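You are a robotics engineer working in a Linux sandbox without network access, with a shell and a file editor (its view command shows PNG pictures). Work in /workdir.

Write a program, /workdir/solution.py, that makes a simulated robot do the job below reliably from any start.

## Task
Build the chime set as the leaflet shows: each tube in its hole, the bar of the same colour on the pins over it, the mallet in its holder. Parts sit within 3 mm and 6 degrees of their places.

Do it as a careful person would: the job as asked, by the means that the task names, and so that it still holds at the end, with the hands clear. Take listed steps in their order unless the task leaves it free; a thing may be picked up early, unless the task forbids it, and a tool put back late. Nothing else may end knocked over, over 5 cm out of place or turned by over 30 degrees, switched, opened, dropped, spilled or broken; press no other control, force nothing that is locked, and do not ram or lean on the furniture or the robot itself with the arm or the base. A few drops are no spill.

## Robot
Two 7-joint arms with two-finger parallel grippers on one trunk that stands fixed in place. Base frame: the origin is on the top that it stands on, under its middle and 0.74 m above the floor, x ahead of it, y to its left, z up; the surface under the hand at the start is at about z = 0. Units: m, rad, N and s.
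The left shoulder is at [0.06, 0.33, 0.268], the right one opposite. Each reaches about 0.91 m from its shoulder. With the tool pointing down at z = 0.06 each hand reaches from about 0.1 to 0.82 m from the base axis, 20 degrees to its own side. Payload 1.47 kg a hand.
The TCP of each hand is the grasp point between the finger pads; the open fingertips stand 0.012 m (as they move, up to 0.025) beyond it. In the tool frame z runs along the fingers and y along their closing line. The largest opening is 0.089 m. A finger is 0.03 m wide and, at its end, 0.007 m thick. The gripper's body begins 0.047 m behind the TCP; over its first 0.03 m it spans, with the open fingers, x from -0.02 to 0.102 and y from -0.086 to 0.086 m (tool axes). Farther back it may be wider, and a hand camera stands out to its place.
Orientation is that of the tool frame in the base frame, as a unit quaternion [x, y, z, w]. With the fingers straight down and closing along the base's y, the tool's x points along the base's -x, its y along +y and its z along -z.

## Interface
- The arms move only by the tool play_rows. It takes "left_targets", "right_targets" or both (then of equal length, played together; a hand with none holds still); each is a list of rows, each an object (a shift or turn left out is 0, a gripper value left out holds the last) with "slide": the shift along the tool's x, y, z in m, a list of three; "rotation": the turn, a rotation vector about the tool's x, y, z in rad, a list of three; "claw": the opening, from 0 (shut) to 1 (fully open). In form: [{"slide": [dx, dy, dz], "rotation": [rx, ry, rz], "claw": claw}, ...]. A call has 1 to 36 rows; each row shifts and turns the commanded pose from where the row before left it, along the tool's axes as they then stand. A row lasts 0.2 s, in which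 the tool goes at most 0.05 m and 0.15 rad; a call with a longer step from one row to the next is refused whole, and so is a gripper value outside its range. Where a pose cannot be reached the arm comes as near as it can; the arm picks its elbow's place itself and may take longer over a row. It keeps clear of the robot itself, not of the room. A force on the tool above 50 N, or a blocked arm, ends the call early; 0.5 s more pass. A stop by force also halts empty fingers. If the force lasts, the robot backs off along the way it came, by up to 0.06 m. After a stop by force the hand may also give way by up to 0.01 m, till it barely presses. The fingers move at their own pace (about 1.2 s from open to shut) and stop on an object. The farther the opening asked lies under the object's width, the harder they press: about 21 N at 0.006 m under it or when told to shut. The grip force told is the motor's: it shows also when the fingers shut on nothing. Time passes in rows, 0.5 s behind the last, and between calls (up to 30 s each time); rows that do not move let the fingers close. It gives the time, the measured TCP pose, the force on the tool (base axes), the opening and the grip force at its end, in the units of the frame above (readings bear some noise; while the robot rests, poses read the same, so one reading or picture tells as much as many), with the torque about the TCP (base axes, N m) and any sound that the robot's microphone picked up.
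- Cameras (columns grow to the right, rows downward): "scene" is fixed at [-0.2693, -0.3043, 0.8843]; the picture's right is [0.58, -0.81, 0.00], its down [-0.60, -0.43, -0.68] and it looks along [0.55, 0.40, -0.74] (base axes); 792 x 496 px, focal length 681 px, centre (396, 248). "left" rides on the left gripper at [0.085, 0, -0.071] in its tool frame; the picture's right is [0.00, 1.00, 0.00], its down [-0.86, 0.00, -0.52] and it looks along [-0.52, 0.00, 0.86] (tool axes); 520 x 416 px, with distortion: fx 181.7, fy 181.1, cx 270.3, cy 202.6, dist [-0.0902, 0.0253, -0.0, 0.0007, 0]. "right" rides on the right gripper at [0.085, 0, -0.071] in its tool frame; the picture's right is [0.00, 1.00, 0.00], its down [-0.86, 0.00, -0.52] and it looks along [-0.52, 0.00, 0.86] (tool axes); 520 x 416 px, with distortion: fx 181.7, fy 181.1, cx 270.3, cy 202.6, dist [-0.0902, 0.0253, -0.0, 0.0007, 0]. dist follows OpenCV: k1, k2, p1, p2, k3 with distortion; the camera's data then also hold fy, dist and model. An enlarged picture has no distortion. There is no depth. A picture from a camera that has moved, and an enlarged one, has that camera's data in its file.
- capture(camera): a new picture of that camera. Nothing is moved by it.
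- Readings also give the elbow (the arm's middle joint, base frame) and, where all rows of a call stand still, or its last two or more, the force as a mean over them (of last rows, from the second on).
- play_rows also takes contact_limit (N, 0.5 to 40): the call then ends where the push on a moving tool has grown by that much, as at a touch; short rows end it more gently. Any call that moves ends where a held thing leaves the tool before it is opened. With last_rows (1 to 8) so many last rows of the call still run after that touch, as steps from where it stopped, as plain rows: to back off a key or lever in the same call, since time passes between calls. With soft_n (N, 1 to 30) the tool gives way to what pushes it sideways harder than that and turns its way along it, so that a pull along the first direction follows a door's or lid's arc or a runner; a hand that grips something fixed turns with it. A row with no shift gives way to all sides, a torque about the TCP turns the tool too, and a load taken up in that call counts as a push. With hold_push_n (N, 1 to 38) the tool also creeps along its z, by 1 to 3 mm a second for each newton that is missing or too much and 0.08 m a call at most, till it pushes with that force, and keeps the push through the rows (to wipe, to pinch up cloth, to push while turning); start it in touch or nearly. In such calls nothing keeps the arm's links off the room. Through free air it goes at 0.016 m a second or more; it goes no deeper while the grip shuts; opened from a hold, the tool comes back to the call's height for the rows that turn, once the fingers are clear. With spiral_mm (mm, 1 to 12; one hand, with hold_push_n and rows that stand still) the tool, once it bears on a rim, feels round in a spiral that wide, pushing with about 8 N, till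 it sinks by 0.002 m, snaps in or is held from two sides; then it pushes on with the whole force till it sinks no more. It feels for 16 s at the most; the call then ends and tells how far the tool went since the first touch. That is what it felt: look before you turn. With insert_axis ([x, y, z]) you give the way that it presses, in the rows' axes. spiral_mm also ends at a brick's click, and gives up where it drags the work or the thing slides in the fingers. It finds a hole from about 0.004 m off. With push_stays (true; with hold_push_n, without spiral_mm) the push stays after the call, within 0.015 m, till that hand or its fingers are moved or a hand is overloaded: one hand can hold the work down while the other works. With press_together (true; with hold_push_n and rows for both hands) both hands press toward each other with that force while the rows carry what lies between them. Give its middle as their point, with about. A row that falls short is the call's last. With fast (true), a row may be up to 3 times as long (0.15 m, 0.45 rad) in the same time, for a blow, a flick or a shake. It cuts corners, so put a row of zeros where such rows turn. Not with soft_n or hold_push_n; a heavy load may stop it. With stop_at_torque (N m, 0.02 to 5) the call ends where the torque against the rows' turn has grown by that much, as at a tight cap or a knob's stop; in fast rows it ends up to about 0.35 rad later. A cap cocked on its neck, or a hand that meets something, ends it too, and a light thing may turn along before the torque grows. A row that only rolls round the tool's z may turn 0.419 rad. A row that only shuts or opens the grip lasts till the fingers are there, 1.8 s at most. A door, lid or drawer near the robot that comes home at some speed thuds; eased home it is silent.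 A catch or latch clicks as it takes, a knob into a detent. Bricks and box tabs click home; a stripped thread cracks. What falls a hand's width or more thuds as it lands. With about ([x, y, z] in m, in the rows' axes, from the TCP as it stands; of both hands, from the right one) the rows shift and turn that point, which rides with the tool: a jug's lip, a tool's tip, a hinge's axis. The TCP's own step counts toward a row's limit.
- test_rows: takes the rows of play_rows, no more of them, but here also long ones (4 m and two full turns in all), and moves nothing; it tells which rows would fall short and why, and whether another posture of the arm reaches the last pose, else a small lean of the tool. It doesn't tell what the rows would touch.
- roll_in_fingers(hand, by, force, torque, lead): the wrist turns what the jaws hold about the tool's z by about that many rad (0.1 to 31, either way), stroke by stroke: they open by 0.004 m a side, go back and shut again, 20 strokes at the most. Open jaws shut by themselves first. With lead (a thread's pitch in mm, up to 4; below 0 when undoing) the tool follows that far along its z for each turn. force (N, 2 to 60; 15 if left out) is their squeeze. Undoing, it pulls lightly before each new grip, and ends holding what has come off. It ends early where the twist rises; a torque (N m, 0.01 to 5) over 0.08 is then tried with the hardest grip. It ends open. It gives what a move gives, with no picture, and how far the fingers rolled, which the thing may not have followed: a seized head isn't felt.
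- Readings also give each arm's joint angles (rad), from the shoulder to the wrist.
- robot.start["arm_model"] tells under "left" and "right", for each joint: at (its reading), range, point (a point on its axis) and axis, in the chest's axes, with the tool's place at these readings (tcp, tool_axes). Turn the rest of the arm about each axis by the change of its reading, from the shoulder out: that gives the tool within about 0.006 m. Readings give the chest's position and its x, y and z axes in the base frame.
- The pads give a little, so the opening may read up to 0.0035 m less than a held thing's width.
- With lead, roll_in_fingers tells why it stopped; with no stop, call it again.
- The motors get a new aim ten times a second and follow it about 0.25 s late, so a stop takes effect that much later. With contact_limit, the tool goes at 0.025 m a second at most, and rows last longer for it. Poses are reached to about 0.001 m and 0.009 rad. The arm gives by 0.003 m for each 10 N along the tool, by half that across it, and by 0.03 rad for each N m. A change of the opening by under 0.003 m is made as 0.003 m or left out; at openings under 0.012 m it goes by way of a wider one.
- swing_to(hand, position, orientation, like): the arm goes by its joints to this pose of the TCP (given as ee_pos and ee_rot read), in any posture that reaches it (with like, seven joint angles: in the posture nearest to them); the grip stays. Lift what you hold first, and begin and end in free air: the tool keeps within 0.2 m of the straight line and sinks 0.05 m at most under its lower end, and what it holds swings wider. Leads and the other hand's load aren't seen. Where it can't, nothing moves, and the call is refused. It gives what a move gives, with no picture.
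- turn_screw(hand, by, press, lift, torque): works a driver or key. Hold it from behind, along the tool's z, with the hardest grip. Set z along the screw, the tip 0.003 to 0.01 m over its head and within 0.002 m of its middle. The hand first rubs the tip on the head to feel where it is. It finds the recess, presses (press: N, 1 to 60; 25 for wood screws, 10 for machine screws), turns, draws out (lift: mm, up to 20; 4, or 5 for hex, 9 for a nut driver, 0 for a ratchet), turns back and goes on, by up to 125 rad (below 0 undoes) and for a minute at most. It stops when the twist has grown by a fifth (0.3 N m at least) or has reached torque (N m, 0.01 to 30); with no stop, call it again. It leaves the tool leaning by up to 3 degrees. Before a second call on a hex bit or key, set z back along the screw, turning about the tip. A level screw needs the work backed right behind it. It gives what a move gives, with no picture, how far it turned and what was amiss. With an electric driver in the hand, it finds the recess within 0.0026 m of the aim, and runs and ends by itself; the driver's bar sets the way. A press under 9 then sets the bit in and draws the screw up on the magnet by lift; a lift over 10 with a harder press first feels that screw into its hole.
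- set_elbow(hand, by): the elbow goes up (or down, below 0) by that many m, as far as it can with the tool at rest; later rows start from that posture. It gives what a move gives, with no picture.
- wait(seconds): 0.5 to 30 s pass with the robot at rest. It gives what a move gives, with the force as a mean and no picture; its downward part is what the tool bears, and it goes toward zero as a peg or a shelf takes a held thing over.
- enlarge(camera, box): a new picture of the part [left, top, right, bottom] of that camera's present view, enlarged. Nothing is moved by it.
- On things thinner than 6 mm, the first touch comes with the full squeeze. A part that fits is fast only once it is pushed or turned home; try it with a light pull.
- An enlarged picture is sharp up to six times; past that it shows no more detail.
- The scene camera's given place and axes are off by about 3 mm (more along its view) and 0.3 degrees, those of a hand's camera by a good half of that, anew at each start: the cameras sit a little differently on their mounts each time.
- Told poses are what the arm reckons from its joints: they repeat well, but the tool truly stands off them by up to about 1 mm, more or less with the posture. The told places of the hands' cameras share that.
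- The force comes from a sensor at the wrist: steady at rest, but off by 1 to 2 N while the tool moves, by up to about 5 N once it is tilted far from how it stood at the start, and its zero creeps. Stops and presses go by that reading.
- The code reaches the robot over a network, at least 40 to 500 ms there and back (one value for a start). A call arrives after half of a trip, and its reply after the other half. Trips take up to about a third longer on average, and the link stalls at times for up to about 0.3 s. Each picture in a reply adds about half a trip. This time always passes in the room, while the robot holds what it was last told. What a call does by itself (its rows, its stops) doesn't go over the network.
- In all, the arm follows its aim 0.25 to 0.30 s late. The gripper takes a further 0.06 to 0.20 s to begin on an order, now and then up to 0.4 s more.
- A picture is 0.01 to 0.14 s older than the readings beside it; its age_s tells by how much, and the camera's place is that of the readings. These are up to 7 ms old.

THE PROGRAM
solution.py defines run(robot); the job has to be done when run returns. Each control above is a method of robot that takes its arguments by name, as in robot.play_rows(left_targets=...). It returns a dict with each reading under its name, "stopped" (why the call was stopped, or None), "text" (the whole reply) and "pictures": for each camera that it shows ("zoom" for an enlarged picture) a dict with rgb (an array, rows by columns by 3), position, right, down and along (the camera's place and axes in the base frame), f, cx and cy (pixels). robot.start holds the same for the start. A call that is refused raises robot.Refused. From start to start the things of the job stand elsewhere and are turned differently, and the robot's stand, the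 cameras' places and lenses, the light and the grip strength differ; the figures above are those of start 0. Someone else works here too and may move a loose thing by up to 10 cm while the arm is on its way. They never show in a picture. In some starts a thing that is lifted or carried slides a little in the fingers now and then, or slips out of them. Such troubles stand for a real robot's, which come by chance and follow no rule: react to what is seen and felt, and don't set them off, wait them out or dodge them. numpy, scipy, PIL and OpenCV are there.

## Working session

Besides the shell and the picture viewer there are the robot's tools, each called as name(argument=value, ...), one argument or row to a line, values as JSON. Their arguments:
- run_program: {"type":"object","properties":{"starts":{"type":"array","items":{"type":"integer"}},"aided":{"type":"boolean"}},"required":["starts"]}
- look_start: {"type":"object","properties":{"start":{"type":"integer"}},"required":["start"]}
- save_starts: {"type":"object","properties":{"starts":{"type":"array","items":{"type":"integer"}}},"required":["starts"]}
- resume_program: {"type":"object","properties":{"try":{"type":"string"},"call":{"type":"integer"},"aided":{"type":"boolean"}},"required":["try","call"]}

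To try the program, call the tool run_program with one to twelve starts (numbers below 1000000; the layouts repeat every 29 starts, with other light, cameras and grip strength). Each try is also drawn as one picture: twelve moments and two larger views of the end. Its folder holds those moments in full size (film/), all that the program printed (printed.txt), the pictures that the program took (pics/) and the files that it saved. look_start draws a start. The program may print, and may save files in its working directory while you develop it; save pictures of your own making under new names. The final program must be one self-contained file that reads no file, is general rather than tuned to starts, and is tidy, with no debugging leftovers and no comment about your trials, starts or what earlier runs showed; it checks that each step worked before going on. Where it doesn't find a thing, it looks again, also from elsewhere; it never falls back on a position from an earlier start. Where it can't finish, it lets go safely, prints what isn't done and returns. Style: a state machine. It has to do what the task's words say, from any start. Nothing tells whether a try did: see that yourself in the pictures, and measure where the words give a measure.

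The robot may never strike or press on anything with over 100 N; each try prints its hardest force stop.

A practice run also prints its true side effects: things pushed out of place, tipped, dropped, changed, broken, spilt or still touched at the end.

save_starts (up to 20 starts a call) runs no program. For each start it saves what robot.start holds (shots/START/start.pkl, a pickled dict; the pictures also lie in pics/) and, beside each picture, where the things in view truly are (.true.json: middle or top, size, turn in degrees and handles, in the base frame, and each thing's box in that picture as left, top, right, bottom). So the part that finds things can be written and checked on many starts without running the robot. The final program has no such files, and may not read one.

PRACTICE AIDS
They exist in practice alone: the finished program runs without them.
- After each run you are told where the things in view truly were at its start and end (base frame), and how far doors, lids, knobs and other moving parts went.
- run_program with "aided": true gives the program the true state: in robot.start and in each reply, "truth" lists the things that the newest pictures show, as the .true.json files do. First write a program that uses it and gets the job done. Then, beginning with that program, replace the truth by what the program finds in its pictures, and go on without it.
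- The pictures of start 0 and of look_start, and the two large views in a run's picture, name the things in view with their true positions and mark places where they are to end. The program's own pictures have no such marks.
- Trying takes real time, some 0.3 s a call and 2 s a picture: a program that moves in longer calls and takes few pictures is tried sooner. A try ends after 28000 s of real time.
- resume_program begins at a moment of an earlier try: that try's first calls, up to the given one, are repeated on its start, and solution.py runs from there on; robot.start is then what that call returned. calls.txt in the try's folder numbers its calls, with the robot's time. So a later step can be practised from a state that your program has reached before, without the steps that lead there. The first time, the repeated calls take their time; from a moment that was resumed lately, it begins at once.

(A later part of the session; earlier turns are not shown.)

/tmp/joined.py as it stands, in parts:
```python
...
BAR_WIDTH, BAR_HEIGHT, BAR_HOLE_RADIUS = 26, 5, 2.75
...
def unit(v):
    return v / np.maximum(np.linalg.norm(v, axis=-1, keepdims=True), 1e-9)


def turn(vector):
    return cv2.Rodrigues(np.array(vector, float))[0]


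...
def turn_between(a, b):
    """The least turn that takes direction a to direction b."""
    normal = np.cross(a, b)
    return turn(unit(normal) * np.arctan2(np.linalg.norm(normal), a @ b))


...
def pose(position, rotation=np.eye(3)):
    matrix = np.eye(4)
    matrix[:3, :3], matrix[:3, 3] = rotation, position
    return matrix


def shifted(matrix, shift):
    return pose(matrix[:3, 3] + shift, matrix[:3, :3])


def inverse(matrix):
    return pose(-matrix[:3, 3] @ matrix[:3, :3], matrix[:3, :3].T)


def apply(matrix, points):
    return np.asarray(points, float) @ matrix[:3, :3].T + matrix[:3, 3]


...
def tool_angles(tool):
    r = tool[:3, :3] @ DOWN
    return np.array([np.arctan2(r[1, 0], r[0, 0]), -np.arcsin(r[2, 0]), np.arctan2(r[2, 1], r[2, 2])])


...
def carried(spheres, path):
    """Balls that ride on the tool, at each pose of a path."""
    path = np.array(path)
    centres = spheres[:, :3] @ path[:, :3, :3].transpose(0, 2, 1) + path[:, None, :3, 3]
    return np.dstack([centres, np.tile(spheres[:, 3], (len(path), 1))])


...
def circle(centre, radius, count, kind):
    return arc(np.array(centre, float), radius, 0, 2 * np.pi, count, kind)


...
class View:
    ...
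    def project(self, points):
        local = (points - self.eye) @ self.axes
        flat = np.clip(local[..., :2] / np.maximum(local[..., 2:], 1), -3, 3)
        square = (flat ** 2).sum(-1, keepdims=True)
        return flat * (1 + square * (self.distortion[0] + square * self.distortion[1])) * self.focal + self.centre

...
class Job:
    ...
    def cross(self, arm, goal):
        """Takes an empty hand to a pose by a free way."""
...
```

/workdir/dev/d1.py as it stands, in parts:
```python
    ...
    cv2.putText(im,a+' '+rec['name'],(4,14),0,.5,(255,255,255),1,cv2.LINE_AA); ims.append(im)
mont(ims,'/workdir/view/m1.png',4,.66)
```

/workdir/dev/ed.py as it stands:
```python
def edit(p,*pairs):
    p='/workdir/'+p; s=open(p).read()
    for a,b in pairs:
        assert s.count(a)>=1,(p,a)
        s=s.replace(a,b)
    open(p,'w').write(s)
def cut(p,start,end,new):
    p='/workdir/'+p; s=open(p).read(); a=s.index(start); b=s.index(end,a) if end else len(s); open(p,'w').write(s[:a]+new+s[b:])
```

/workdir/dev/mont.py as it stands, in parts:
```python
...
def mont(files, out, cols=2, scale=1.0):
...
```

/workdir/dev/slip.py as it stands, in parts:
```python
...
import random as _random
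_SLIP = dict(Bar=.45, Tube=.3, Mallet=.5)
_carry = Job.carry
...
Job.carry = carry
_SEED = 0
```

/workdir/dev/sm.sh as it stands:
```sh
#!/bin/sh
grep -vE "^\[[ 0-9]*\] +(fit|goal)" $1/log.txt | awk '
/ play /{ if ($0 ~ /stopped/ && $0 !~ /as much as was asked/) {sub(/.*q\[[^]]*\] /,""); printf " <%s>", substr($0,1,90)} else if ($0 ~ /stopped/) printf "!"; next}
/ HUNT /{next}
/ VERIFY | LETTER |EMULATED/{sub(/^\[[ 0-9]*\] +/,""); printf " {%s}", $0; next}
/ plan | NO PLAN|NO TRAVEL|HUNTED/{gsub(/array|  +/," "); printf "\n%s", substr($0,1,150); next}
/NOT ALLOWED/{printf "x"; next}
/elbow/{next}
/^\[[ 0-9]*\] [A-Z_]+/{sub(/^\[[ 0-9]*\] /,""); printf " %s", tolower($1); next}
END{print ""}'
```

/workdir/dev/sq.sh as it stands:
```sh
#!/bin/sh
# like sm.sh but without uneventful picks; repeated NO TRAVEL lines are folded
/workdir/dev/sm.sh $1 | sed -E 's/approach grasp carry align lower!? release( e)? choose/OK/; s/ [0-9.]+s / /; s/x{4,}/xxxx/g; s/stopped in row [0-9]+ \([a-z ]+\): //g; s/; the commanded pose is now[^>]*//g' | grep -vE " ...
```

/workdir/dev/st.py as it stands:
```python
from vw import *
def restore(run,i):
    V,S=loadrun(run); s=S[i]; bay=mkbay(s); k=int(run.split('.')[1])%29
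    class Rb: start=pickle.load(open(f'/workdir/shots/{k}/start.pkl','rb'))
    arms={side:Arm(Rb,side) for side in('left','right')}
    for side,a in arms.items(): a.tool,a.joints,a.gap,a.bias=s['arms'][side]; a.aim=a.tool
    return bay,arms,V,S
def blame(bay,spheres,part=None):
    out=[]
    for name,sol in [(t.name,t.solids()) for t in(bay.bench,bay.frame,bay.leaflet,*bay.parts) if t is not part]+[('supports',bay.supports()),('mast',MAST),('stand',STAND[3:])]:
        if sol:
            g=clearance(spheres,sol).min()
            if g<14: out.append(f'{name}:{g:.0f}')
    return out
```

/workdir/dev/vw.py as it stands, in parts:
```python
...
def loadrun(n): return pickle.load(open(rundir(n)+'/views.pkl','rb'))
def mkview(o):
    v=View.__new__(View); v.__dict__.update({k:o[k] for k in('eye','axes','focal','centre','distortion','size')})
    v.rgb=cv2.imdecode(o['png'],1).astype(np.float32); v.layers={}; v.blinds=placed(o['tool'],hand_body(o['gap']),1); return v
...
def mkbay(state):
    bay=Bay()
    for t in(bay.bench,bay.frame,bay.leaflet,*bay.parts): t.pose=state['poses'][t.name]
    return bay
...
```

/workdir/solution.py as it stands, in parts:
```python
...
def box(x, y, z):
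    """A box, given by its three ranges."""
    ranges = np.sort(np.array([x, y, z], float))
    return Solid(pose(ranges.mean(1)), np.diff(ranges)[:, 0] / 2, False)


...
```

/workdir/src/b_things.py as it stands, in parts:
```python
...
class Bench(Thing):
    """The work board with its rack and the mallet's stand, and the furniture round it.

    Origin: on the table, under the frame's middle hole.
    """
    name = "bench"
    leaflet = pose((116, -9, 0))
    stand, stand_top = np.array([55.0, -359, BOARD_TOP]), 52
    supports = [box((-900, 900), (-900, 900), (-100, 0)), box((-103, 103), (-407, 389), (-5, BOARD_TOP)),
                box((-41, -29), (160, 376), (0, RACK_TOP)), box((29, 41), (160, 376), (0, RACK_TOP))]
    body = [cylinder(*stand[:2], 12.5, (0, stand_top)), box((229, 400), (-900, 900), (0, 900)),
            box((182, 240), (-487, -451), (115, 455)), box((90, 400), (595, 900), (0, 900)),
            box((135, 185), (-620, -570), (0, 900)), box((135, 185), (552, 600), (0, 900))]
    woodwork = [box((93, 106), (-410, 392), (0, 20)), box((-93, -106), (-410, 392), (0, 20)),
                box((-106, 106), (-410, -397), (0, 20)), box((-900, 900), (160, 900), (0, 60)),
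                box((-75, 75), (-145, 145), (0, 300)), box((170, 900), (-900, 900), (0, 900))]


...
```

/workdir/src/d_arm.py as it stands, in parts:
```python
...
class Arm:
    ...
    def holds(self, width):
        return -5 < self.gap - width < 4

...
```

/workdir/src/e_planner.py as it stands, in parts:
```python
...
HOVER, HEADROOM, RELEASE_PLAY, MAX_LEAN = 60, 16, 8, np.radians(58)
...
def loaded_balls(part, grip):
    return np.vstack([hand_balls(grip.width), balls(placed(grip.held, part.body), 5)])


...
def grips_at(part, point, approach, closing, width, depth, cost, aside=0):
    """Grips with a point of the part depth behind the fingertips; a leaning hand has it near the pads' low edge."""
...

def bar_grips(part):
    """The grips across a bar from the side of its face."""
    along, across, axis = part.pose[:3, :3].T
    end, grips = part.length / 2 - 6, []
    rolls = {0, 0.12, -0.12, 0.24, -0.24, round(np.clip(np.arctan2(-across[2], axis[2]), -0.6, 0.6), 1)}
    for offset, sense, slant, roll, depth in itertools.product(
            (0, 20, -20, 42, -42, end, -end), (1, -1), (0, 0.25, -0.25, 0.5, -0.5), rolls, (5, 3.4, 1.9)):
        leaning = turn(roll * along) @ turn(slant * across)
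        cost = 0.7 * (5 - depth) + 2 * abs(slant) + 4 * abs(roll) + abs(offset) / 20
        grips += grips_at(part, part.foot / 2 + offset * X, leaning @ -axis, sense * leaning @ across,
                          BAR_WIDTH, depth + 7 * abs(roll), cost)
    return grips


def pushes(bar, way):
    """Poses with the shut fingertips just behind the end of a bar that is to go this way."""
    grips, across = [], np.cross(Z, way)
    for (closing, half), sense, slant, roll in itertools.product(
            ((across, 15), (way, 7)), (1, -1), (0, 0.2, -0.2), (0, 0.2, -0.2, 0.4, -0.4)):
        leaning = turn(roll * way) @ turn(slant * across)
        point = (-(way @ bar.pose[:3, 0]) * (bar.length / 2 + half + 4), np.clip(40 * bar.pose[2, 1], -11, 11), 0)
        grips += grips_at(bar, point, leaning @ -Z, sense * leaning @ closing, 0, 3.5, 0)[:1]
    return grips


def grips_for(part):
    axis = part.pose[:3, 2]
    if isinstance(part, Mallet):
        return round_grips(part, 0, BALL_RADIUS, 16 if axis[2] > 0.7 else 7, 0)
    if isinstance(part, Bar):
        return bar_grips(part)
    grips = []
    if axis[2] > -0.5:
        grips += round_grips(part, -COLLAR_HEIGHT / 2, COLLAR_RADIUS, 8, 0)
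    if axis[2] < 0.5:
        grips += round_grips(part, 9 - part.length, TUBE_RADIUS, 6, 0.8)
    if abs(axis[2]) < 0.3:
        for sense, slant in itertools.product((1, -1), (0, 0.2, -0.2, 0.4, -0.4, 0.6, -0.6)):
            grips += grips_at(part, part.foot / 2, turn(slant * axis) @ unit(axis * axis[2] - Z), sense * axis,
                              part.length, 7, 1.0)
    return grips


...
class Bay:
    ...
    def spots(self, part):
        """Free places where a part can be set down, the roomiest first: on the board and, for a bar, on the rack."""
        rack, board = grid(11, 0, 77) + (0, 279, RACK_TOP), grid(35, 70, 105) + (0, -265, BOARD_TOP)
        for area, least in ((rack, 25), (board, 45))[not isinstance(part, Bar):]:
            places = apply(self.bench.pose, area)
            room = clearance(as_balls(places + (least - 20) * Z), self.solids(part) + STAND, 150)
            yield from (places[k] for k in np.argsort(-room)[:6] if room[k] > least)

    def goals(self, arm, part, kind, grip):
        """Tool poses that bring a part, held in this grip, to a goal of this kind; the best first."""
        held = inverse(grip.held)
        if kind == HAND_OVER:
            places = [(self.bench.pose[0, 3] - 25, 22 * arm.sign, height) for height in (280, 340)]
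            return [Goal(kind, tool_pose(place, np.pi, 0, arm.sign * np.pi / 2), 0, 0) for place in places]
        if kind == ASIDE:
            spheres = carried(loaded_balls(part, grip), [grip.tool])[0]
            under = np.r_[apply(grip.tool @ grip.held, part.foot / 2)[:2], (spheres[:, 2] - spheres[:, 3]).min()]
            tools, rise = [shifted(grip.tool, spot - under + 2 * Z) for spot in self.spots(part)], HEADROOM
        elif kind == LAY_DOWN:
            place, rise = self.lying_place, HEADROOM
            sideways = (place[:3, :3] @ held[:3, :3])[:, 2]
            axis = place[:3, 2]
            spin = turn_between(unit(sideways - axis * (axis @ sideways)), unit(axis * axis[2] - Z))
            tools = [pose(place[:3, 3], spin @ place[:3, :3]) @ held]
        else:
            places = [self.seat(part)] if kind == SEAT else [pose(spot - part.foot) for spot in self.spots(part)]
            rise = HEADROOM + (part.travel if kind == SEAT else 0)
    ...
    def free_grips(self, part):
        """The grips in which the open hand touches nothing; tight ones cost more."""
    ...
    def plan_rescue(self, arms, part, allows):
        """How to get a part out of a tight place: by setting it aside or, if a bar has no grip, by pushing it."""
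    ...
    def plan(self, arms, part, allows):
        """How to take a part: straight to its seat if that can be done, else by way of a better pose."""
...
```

```bash
cd /workdir/dev; python3 - <<'E'
from ed import *
cut('src/e_planner.py','def bar_grips(part):','def pushes(','''def bar_grips(part, side=Z):
    """The grips across a bar from one of its sides, given in its own axes: the face or a long edge."""
    along, outward = part.pose[:3, 0], part.pose[:3, :3] @ side
    across, end, grips = np.cross(outward, along), part.length / 2 - 6, []
    width, middle = (BAR_WIDTH, part.foot / 2) if side[2] else (BAR_HEIGHT, part.foot / 2 + 7 * side)
    for offset, sense, slant, roll, depth in itertools.product(
            (0, 20, -20, 42, -42, end, -end), (1, -1), (0, 0.25, -0.25, 0.5, -0.5), (0, 0.12, -0.12, 0.24, -0.24),
            (5, 3.4, 1.9)):
        leaning = turn(roll * along) @ turn(slant * across)
        cost = 0.7 * (5 - depth) + 2 * abs(slant) + 4 * abs(roll) + abs(offset) / 20
        grips += grips_at(part, middle + offset * X, leaning @ -outward, sense * leaning @ across,
                          width, depth + 7 * abs(roll), cost)
    return grips


''')
edit('src/e_planner.py',('''        return bar_grips(part)
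    grips = []''','''        sides = [side for side in (Z, Y, -Y) if part.pose[2, :3] @ side > 0.6]
        return [grip for side in sides for grip in bar_grips(part, side)]
    grips = []'''),
('''            spheres = carried(loaded_balls(part, grip), [grip.tool])[0]
            under = np.r_[apply(grip.tool @ grip.held, part.foot / 2)[:2], (spheres[:, 2] - spheres[:, 3]).min()]
            tools, rise = [shifted(grip.tool, spot - under + 2 * Z) for spot in self.spots(part)], HEADROOM
''','''            face = (grip.tool @ grip.held)[:3, 2] if isinstance(part, Bar) else Z
            tool = pose((0, 0, 0), turn_between(face, unit(face + Z))) @ grip.tool  # a bar on edge is to fall flat
            spheres = carried(loaded_balls(part, grip), [tool])[0]
            under = np.r_[apply(tool @ grip.held, part.foot / 2)[:2], (spheres[:, 2] - spheres[:, 3]).min()]
            tools, rise = [shifted(tool, spot - under + 2 * Z) for spot in self.spots(part)], HEADROOM
'''))
edit('src/d_arm.py',("return -5 < self.gap - width < 4","return max(width - 5, 1.5) < self.gap < width + 4"))
E
grep -n "CHOOSE" ../runs/023_start22/log.txt | head -12; head -3 ../runs/023_start22/calls.txt; python3 - <<'E'
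from st import *
for i in (5,6,7):
    bay,arms,V,S=restore('23.22',i); t=time.time(); bar=bay.bars[4]; A=list(arms.values())
    print(apply(inverse(bay.bench.pose),bar.pose[:3,3]),bar.pose[:3,2],len(bay.free_grips(bar)))
    p=bay.plan(A,bar,lambda a,w:True) or bay.plan_rescue(A,bar,lambda a,w:True)
    print(p and (p.arm.side,p.kind,p.grip.width,p.grip.tool[:3,3],np.degrees(tool_angles(p.grip.tool)),bay.stroke),time.time()-t)
E
python3 rs.py 23.22 1052
```

```text
1:[   3  713] CHOOSE 
24:[  64  761] CHOOSE 
55:[ 140  827] CHOOSE blue bar
98:[ 261  903] CHOOSE blue bar
131:[ 338  971] CHOOSE blue bar
166:[ 441 1052] CHOOSE blue bar
193:[ 531 1112] CHOOSE blue bar
233:[ 635 1198] CHOOSE blue bar
264:[ 731 1274] CHOOSE blue bar
295:[ 801 1343] CHOOSE mallet
327:[ 832 1393] CHOOSE mallet
1 1.5 s play_rows
2 2.6 s play_rows
3 3.6 s play_rows
[-50.92 151.76  24.43] [0.   1.   0.01] 84
('left', 'aside', 5, array([191.68, 285.67,  52.21]), array([179.79,  -1.21,  -0.41]), None) 4.358128786087036
[-51.03 151.86  23.79] [0.   1.   0.01] 84
('right', 'aside', 5, array([178.6 , 285.82,  51.91]), array([179.79,  -1.27,  -0.42]), None) 2.920929193496704
[-82.1  149.72  25.3 ] [0.02 1.   0.  ] 138
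('right', 'aside', 5, array([182.13, 283.89,  52.27]), array([178.85,  -0.18,  -0.19]), None) 3.1678173542022705
state 5 time 1052.0
646 1051.5 s play_rows

647 1051.7 s enlarge
```

resume_program(
  try="023_start22",
  call=647,
  aided=true,
)

```text
start 22: the program ran to its end; ended at 1434 s after 235 calls; force stops 0; side effects: none; picture: runs/024_start22/film.png
truly, at the start (base frame, m): resonator tube middle [0.229, -0.108, 0.05], turned 8.0 degrees; chime bar middle [0.285, 0.407, 0.025], turned -90.0 degrees; resonator tube middle [0.335, -0.07, 0.045], turned -90.0 degrees; chime bar middle [0.285, 0.319, 0.025], turned -90.0 degrees; resonator tube middle [0.25, -0.263, 0.041], turned -4.0 degrees; chime bar middle [0.285, 0.495, 0.025], turned -90.0 degrees; resonator tube middle [0.299, -0.134, 0.036], turned 87.0 degrees; chime bar middle [0.285, 0.363, 0.025], turned -90.0 degrees; resonator tube middle [0.409, -0.116, 0.014], turned 138.0 degrees; chime bar middle [0.285, 0.451, 0.025], turned -90.0 degrees; chime mallet middle [0.34, -0.22, 0.101], turned -90.0 degrees; sliding door middle [0.54, 0.119, 0.301], slid to 0.97 (shut 0.0, open 0.97); chime set leaflet middle [0.456, 0.13, 0.149], turned -90.0 degrees; chime frame middle [0.285, 0.127, 0.064], turned -90.0 degrees; chime work board middle [0.285, 0.13, 0.026], turned -90.0 degrees
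truly, at the end (base frame, m): resonator tube middle [0.285, 0.227, 0.061], turned -19.0 degrees; chime bar middle [0.286, 0.228, 0.107], turned 91.0 degrees; resonator tube middle [0.285, 0.184, 0.065], turned -135.0 degrees; chime bar middle [0.284, 0.183, 0.107], turned -90.0 degrees; resonator tube middle [0.286, 0.138, 0.069], turned 15.0 degrees; chime bar middle [0.285, 0.138, 0.107], turned -91.0 degrees; resonator tube middle [0.286, 0.093, 0.074], turned 56.0 degrees; chime bar middle [0.285, 0.093, 0.107], turned -90.0 degrees; resonator tube middle [0.285, 0.048, 0.077], turned 180.0 degrees; chime bar middle [0.285, 0.048, 0.107], turned -90.0 degrees; chime mallet middle [0.335, -0.011, 0.146], turned -174.0 degrees; chime frame middle [0.285, 0.127, 0.064], turned -90.0 degrees; sliding door middle [0.54, 0.119, 0.301], slid to 0.97 (shut 0.0, open 0.97); chime set leaflet middle [0.456, 0.13, 0.149], turned -90.0 degrees
truly, parts that move: sliding door slides from 0 (shut) to 970 (open) mm: 970 at the start, 970 to 970 on the way, 970 at the end
The chime set is built.
```

```bash
cd /workdir; dev/sq.sh runs/024_start22 | cut -c1-260 | head -30; grep -A12 "SET_DOWN" runs/024_start22/log.txt | cut -c1-240 | head -20
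```

```text
 choose
[ 236 1053] NO PLAN blue bar [233.3 288.2 24.4] z[ 0.2 57.3 0.4] yaw179.8 1.8sxxx
[ 252 1064] plan blue bar right RESCUE aside None at[191.7 285.7 52.2] [180 -1 0] c3.8 approach grasp carryxxxx set_down! recover {VERIFY v5 n4 blue bar q0.88 13}
[ 342 1141] HUNTED blue bar [-49.6 147. 27.1] z[ 0.2 -53.9 19.5] yaw-179.7 [( ([ 0.4, 5.2, -1.3]), 90)] [] choose
[ 343 1141] NO PLAN blue bar [234.6 283.4 27.1] z[ 0.4 -53.9 19.5] yaw-179.5 1.4sxx
[ 371 1141] plan blue bar left RESCUE aside None at[234.4 300. 50.6] [-180 0 34] c9.2 approach choose
[ 377 1171] NO PLAN blue bar [232. 281.4 35.1] z[ -1.4 -52.2 23.5] yaw174.5 1.3s
[ 380 1171] plan blue bar left RESCUE aside None at[194.3 298.5 64.8] [175 -9 25] c4.6 approach choose
[ 383 1176] NO PLAN blue bar [247.1 291.1 35.1] z[ 0.9 -52.5 23. ] yaw177.1 1.2s
[ 387 1176] plan blue bar left RESCUE aside None at[230.4 305.2 61.6] [177 -9 24] c4.2 approach grasp recover {VERIFY v16 n4 blue bar q0.87 7}
[ 437 1231] HUNTED blue bar [-49. 146.7 27.2] z[ 0.3 -53.9 19.4] yaw-179.5 [( ([-0.2, 5.5, -1.3]), 90)] [] choose
[ 438 1231] NO PLAN blue bar [235.2 283.1 27.2] z[ 0.4 -53.9 19.4] yaw-179.4 1.4s
[ 440 1231] plan blue bar left RESCUE aside None at[196. 294.1 51.2] [176 -13 20] c5.5 approach grasp carry set_down! recover <the arm was blocked (hand on something outside); the command> <the arm was blocked> {VERIFY v25 n4 blue bar q0.86 122}
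[ 499 1311] HUNTED blue bar [ 1.9 295.6 27. ] z[ 0. -0. 57.3] yaw8.5 [( ([1.3, 0.7, 0.5]), 0)] [] choose
[ 526 1354] plan mallet right seat at[ 340. -221.8 186.2] [-165 0 0] w24/36 c0.0 m12 approach grasp carry align lower nestle release choose
[ 553 1388] plan mallet right seat at[339.8 -9.3 230.9] [-105 -1 0] w24/36 c0.0 m12 approach grasp carry align lower nestle release choose check finish
[ 285 1081] SET_DOWN blue bar
[ 290 1095]     play right n45 4 -> [189.1 290.1  51.7] [-179.6   -1.1   -0.9] gap4.8 F[-0.1 -0.2  1.5] q[ 1.2  0.8  0.2  1.5 -0.2  0.9  1.4] stopped in row 22 (right hand): the force on the tool changed by as much as was asked; the command
[ 291 1096]     play right n1  -> [189.  290.1  51.5] [-179.6   -1.1   -0.9] gap12.7 F[ 0.  -0.1  0.8] q[ 1.2  0.8  0.2  1.5 -0.2  0.9  1.4] 
[ 293 1098]     play right n5  -> [190.2 288.8 111.7] [-179.8   -1.1   -0.9] gap12.7 F[ 0.1 -0.3  1. ] q[ 1.2  0.7  0.2  1.5 -0.1  1.   1.4] 
[ 293 1098] RECOVER blue bar
[ 293 1099]     play right n1  -> [190.6 289.3 112. ] [-179.8   -1.1   -1. ] gap30.0 F[ 0.  -0.1  0.9] q[ 1.2  0.7  0.2  1.5 -0.1  1.   1.4] 
[ 293 1099]   HUNT blue bar [190.2 288.8 111.7]
[ 298 1106]     play right n27  -> [ 281.8 -479.2  338.3] [90.3 -0.3  0.2] gap30.0 F[0.7 0.4 0.7] q[ 0.4 -1.  -0.6  2.3 -0.5  1.7  1.6] 
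[ 300 1108]     play left n8  -> [233.9 339.1 299.7] [-90.   -0.   -0.2] gap30.0 F[-0.5  0.3  0.1] q[ 0.2 -1.1 -0.1  2.6 -0.1  1.7  1.7] 
[ 303 1113]     play left n14  -> [274.  399.9 299.4] [-179.9    0.1   -0.2] gap30.0 F[0.  0.6 0. ] q[ 0.7 -1.2 -0.6  2.5 -0.5  1.8  0.4] 
[ 306 1117]     play left n8  -> [275.3 179.7 300.8] [-179.8    0.2   -0.1] gap30.0 F[-0.4  0.3 -0.1] q[ 1.  -0.8 -0.3  2.5 -0.2  1.5  0.8] 
[ 310 1122]     play left n16  -> [233.9 238.9 299.2] [90.4 -0.   0.2] gap30.0 F[-0.2  0.1  0.2] q[ 1.4 -1.2 -0.5  2.5 -0.4  1.7 -0.4] 
[ 311 1122]     fit v1 blue bar q0.17 n71 [286.6  46.1 106.5] z[-2.7  1.  57.2] yaw2.1 d[ 2.5 -1.  -2.4]
--
[ 452 1256] SET_DOWN blue bar
[ 454 1259]     play left n33 4 -> [245.3 459.   48.5] [169.1  -7.9  55.5] gap5.2 F[-0.7  0.6  0.5] q[-0.7  0.4 -0.3  2.4  0.4  1.4 -1.3] stopped in row 10 (left hand): the force on the tool changed by as much as was asked; the commanded po
[ 456 1260]     play left n1  -> [245.2 458.8  48.7] [169.1  -7.9  55.5] gap12.7 F[-1.  -0.2  1.1] q[-0.7  0.4 -0.3  2.4  0.4  1.4 -1.3] 
[ 457 1262]     play left n5  -> [256.9 499.8  82.4] [168.9  -8.   56.2] gap12.7 F[-0.7  0.4 -0.1] q[-0.7  0.4 -0.3  2.2  0.3  1.6 -1.3] 
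[ 457 1262] RECOVER blue bar
[ 458 1263]     play left n1  -> [257.5 499.4  82.9] [168.7  -7.8  56.5] gap30.0 F[-0.9  0.6  0. ] q[-0.7  0.4 -0.3  2.2  0.3  1.6 -1.3] stopped in row 1 (left hand): the arm was blocked (hand on something outside); the commanded pose is no
```

```bash
cd /workdir; grep -A8 -B8 "the arm was blocked" runs/024_start22/log.txt | cut -c1-330 | head -40; ls runs/024_start22/film; grep "NOT ALLOWED" runs/024_start22/log.txt | cut -c1-260 | head -12
```

```text
[ 449 1253]     play left n4  -> [198.8 304.4  87.3] [175.9 -13.1  20.2] gap4.8 F[-0.6  0.1 -0.3] q[-0.4 -0.8  0.2  3.1  0.4  1.2 -0.5] 
[ 449 1253] CARRY blue bar
[ 452 1256]     play left n9  -> [245.1 458.8  65.3] [169.2  -8.   55.7] gap4.8 F[-0.6  0.5 -0.2] q[-0.7  0.3 -0.3  2.4  0.4  1.5 -1.3] 
[ 452 1256] SET_DOWN blue bar
[ 454 1259]     play left n33 4 -> [245.3 459.   48.5] [169.1  -7.9  55.5] gap5.2 F[-0.7  0.6  0.5] q[-0.7  0.4 -0.3  2.4  0.4  1.4 -1.3] stopped in row 10 (left hand): the force on the tool changed by as much as was asked; the commanded pose now lies on the row's line, as far along as the tool got
[ 456 1260]     play left n1  -> [245.2 458.8  48.7] [169.1  -7.9  55.5] gap12.7 F[-1.  -0.2  1.1] q[-0.7  0.4 -0.3  2.4  0.4  1.4 -1.3] 
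[ 457 1262]     play left n5  -> [256.9 499.8  82.4] [168.9  -8.   56.2] gap12.7 F[-0.7  0.4 -0.1] q[-0.7  0.4 -0.3  2.2  0.3  1.6 -1.3] 
[ 457 1262] RECOVER blue bar
[ 458 1263]     play left n1  -> [257.5 499.4  82.9] [168.7  -7.8  56.5] gap30.0 F[-0.9  0.6  0. ] q[-0.7  0.4 -0.3  2.2  0.3  1.6 -1.3] stopped in row 1 (left hand): the arm was blocked (hand on something outside); the commanded pose is now the measured one
[ 458 1263]   HUNT blue bar [256.9 499.8  82.4]
[ 459 1265]     play left n25  -> [256.7 499.3 139.8] [169.   -7.6  55.9] gap30.0 F[-0.7  0.3  0.1] q[-0.7  0.2 -0.3  2.2  0.3  1.7 -1.2] stopped in row 3 (left hand): the arm was blocked; the commanded pose is now the measured one
[ 460 1267]     play left n4  -> [256.9 499.  290.2] [168.8  -7.6  55.8] gap30.0 F[-0.7  0.3  0.3] q[-0.7  0.  -0.3  2.   0.3  2.1 -1.1] 
[ 468 1281]     play left n27  -> [234.6 436.1 299.7] [90.2  0.2  0. ] gap30.0 F[-0.2  0.2  0.2] q[ 0.4 -1.2 -0.5  2.5 -0.4  1.7 -1.5] 
[ 471 1285]     play left n14  -> [274.3 376.8 299.8] [-179.9    0.    -0.1] gap30.0 F[-0.5  0.3  0.2] q[-0.  -0.9 -0.1  2.5 -0.1  1.5 -0.1] 
[ 473 1288]     play left n8  -> [273.1 596.5 300. ] [179.9   0.1   0.2] gap30.0 F[-0.4  0.4  0. ] q[-0.1 -0.6 -0.6  2.3 -0.3  1.4 -0.6] 
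[ 476 1292]     play left n13  -> [233.4 536.1 299.7] [-89.4   0.1   0.1] gap30.0 F[-0.3  0.3  0.2] q[-0.6 -0.8 -0.2  2.5 -0.1  1.4  0.9] 
[ 477 1292]     fit v21 blue bar q0.00 n0 None 
[ 481 1292]     fit v21 blue bar q0.99 n336 [286.  431.9  27.2] z[ 0.6 -4.4 57.1] yaw-171.3 
[ 483 1299]     play left n4  -> [233.5 481.4 299.8] [-89.9   0.2   0.1] gap30.0 F[-0.3  0.3  0.1] q[-0.5 -0.9 -0.1  2.5 -0.1  1.5  1. ] 
00_711s.png
01_749s.png
02_833s.png
03_878s.png
04_925s.png
05_1032s.png
06_1088s.png
07_1212s.png
08_1238s.png
09_1303s.png
10_1386s.png
11_1434s.png
[ 242 1053]     NOT ALLOWED left [242.1 418.   55.1] [-179   -1  -45] left hand would fall short: row 4, 5 (row 4: joint 2, 4 at its end (1 is at the shoulder); short by 0.038 m and 0.0 rad; another posture of the arm reaches the last pose)
[ 243 1053]     NOT ALLOWED left [242.  429.   55.1] [-179   -1  -45] left hand would fall short: row 4, 5 (row 4: joint 2, 4 at its end (1 is at the shoulder); short by 0.038 m and 0.0 rad; another posture of the arm reaches the last pose)
[ 252 1064]     NOT ALLOWED right [ 208.8 -148.1   45.1] [-179   -1  -45] right hand would fall short: row 9, 10 (row 9: joint 2, 4 at its end (1 is at the shoulder); short by 0.125 m and 0.0 rad; another posture of the arm reaches the last pose)
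[ 269 1081]     NOT ALLOWED right [ 209.  -148.5   44.8] [-179   -1  -46] right hand would fall short: row 3, 4 (row 3: joint 2, 4 at its end (1 is at the shoulder); short by 0.13 m and 0.0 rad; another posture of the arm reaches the last pose)
[ 271 1081]     NOT ALLOWED right [ 209.  -148.5   44.8] [-179   -1  -46] right hand would fall short: row 4, 5 (row 4: joint 2, 4 at its end (1 is at the shoulder); short by 0.095 m and 0.0 rad; another posture of the arm reaches the last pose)
[ 273 1081]     NOT ALLOWED right [ 209.  -148.5   44.8] [-179   -1  -46] right hand would fall short: row 5, 6 (row 5: joint 2, 4 at its end (1 is at the shoulder); short by 0.13 m and 0.0 rad; another posture of the arm reaches the last pose)
[ 280 1081]     NOT ALLOWED right [ 174.3 -253.6   44.8] [-179   -1  -46] right hand would fall short: row 3, 4, 5 (row 3: the arm would meet the robot's body; short by 0.052 m and 0.087 rad; no clear posture reaches the last pose from here; it does with the t
[ 282 1081]     NOT ALLOWED right [ 174.3 -253.6   44.8] [-179   -1  -46] right hand would fall short: row 3, 4, 5 (row 3: the arm would meet the robot's body; short by 0.161 m and 0.192 rad; no clear posture reaches the last pose from here; it does with the t
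[ 285 1081]     NOT ALLOWED right [ 174.3 -253.6   44.8] [-179   -1  -46] right hand would fall short: row 3, 4, 5 (row 3: the arm would meet the robot's body; short by 0.085 m and 0.105 rad; no clear posture reaches the last pose from here; it does with the t
[ 346 1141]     NOT ALLOWED left [241.5 459.2  49.1] [-179    0   55] left hand would fall short: row 5, 6, 7 (row 5: joint 2, 4 at its end (1 is at the shoulder); short by 0.058 m and 0.0 rad; another posture of the arm reaches the last pose)
[ 347 1141]     NOT ALLOWED left [241.5 470.2  49.1] [-179    0   55] left hand would fall short: row 5, 6, 7 (row 5: joint 2, 4 at its end (1 is at the shoulder); short by 0.058 m and 0.0 rad; another posture of the arm reaches the last pose)
```

View /workdir/runs/024_start22/film.png

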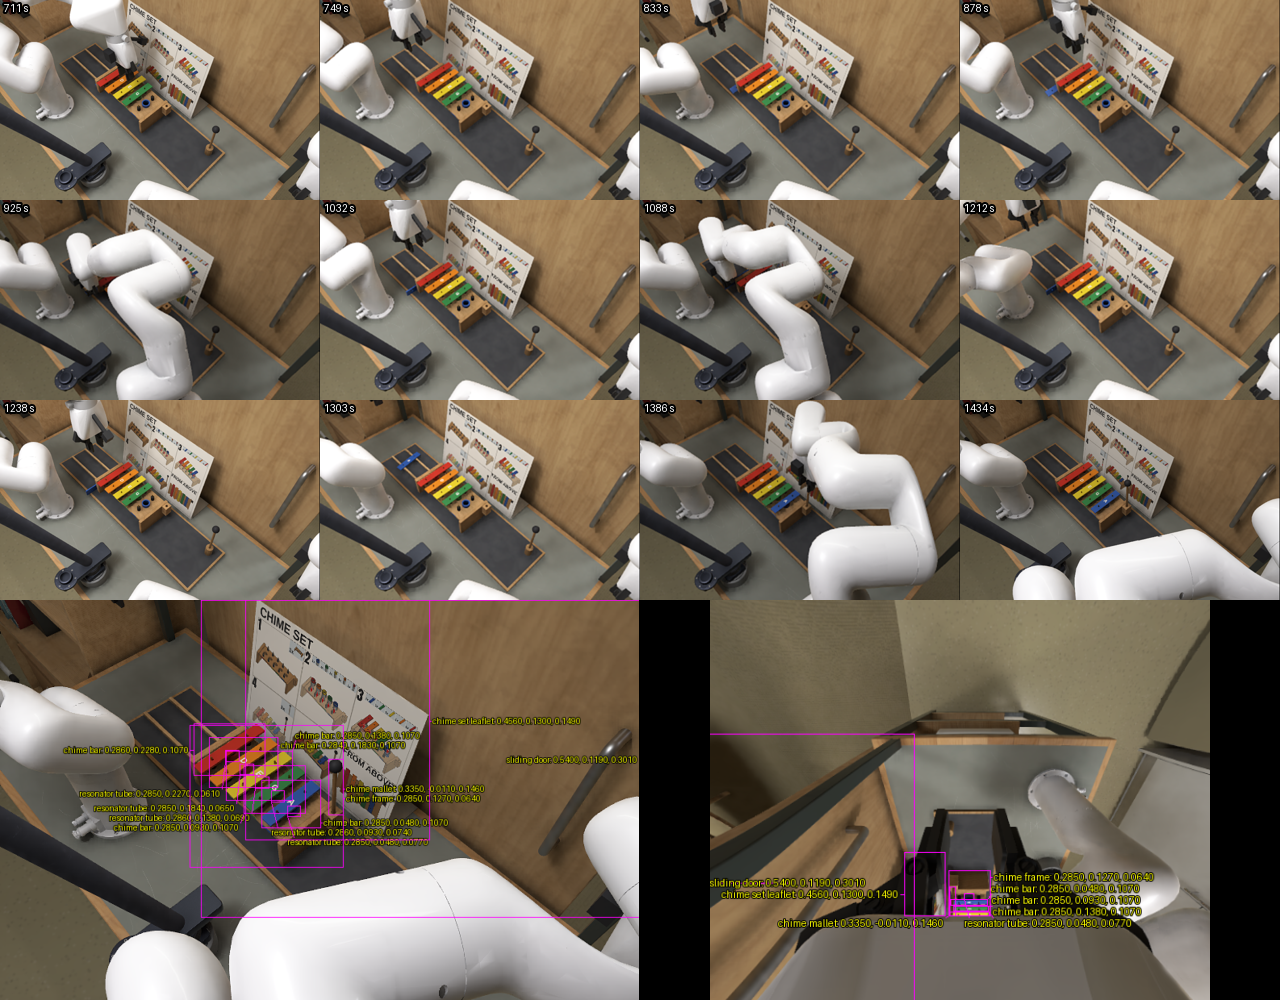

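```bash
cd /workdir/dev; python3 - <<'E'
from st import *
V,S=loadrun('24.22'); bay=mkbay(S[0]); ims=[]
for k in (21,23,24):
    v=mkview(V[k]); im=cv2.resize(np.clip(v.rgb,0,255).astype(np.uint8)[:,:,::-1],None,fx=1.5,fy=1.5)
    print(k,V[k]['tool'][:3,3],np.degrees(tool_angles(V[k]['tool'])))
    for x in range(0,600,100):
        for y in (500,600,700,800):
            p=v.project(np.array([[x,y,0.]]))[0]*1.5
            if (abs(p)<2000).all(): cv2.circle(im,tuple(p.astype(int).tolist()),2,(0,255,255),-1); cv2.putText(im,f'{x//100},{y//100}',tuple(p.astype(int).tolist()),0,.35,(0,255,255))
    ims.append(im)
mont(ims,'/workdir/view/m1.png',2,1)
E
```

```text
21 [234.6 436.1 299.7] [90.16  0.16  0.  ]
23 [273.1 596.5 300. ] [179.89   0.11   0.23]
24 [233.4 536.1 299.7] [-89.35   0.08   0.08]
```

View /workdir/view/m1.png

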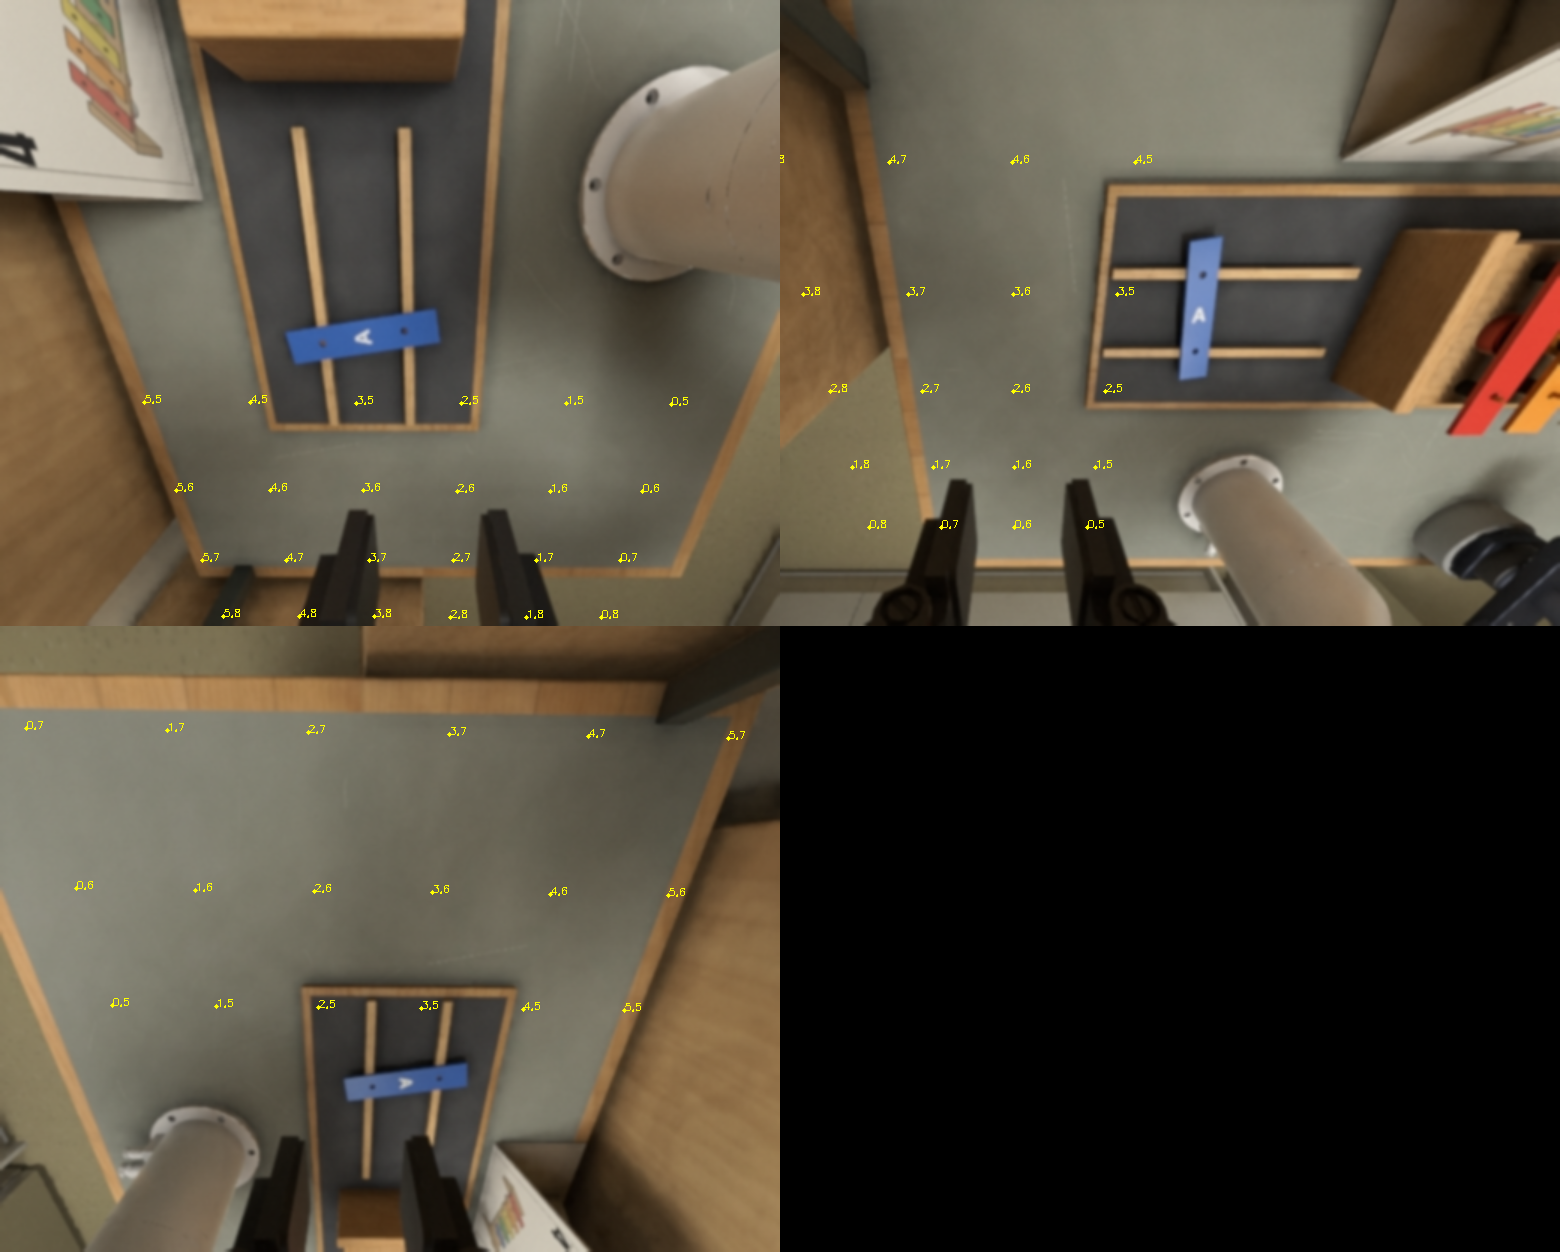

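```bash
cd /workdir/dev; python3 - <<'E'
from st import *
ims=[]
for run in ('18.12','18.8','18.10'):
    V,S=loadrun(run); bay=mkbay(S[0]); print(run,bay.bench.pose[:3,3])
    ks=[k for k,o in enumerate(V) if o['tool'][1,3]<-150 and o['focal'][0]<250]
    print([(k,V[k]['tool'][:3,3].round(),round(np.degrees(tool_angles(V[k]['tool'])[0]))) for k in ks])
    ks.sort(key=lambda k:abs(np.degrees(tool_angles(V[k]['tool'])[0])-(-90 if len(ims)%2 else 90))+V[k]['tool'][1,3]/5)
    for k in ks[:2]:
        v=mkview(V[k]); im=cv2.resize(np.clip(v.rgb,0,255).astype(np.uint8)[:,:,::-1],None,fx=1.2,fy=1.2)
        for x in range(-200,300,100):
            for y in (-400,-500,-600,-700):
                P=apply(bay.bench.pose,np.array([[x,y,0.]]))
                if (P-v.eye)[0]@v.axes[:,2]<50: continue
                p=v.project(P)[0]*1.2
                if (abs(p)<2000).all(): cv2.circle(im,tuple(p.astype(int).tolist()),2,(0,255,255),-1); cv2.putText(im,f'{x//100},{y//100}',tuple(p.astype(int).tolist()),0,.35,(0,255,255))
        ims.append(im)
mont(ims[:4],'/workdir/view/m1.png',2,1)
E
```

```text
18.12 [286.13 138.48   0.  ]
[(1, array([ 280., -351.,  360.]), 0), (85, array([ 278., -271.,  299.]), -180), (318, array([ 277., -170.,  300.]), -180), (326, array([ 277., -169.,  300.]), -180)]
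18.8 [283.98 188.67   0.  ]
[(1, array([ 280., -268.,  360.]), 0)]
18.10 [286.03 138.58   0.  ]
[(1, array([ 280., -493.,  360.]), 0)]
```

View /workdir/view/m1.png

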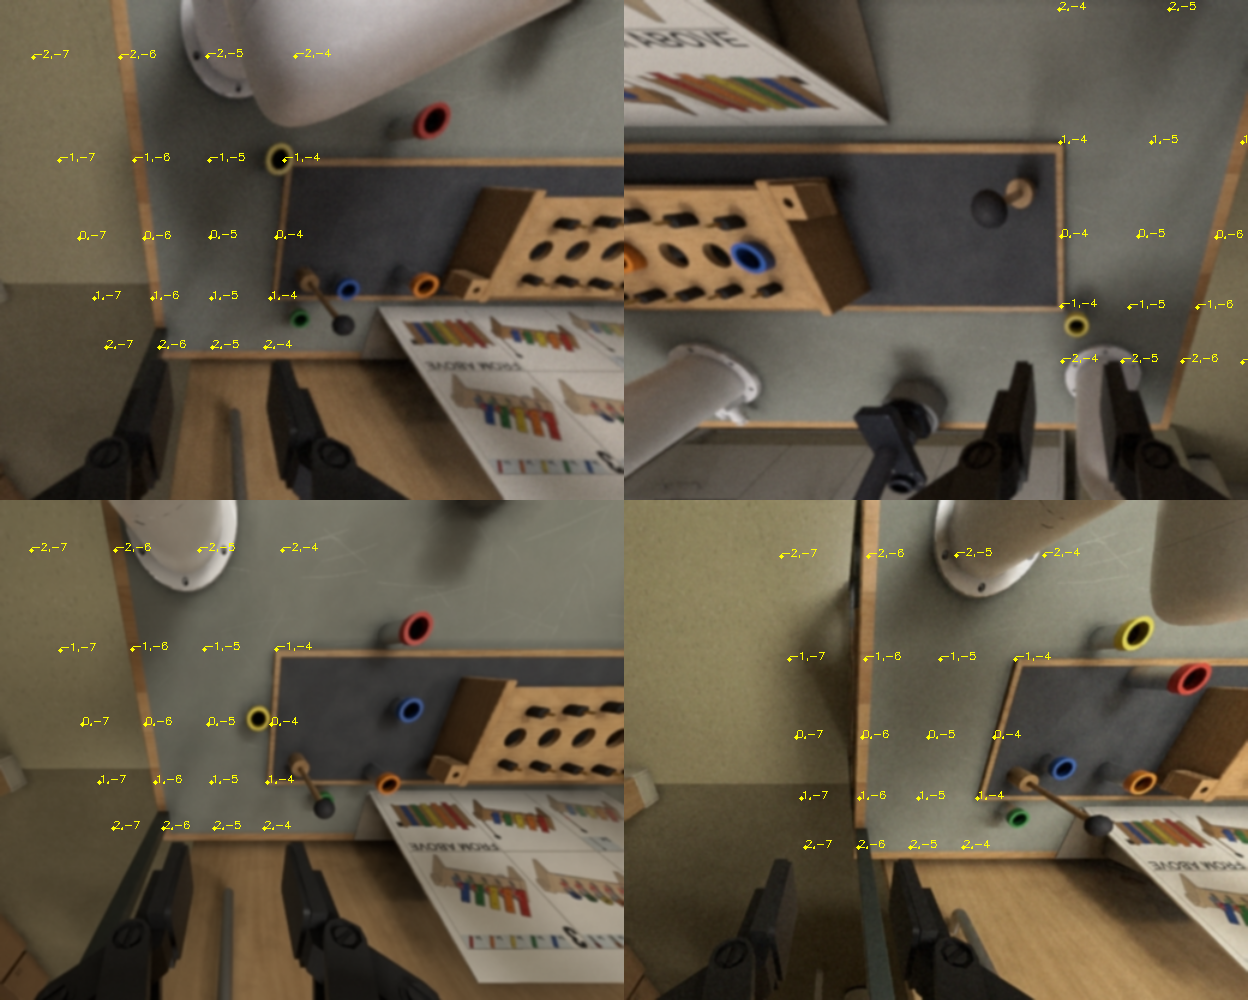

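```bash
cd /workdir/dev; python3 - <<'E'
from ed import *
edit('src/b_things.py',('box((90, 400), (595, 900), (0, 900))','box((-60, 400), (595, 900), (0, 900))'))
edit('dev/slip.py',('Bar=.45, Tube=.3, Mallet=.5','Bar=.25, Tube=.2, Mallet=.4'),('_SEED = 0','_SEED = 1'))
E
cd ..; cat src/[a-y]_*.py dev/debug.py dev/slip.py > solution.py
```

```text
(no output)
```

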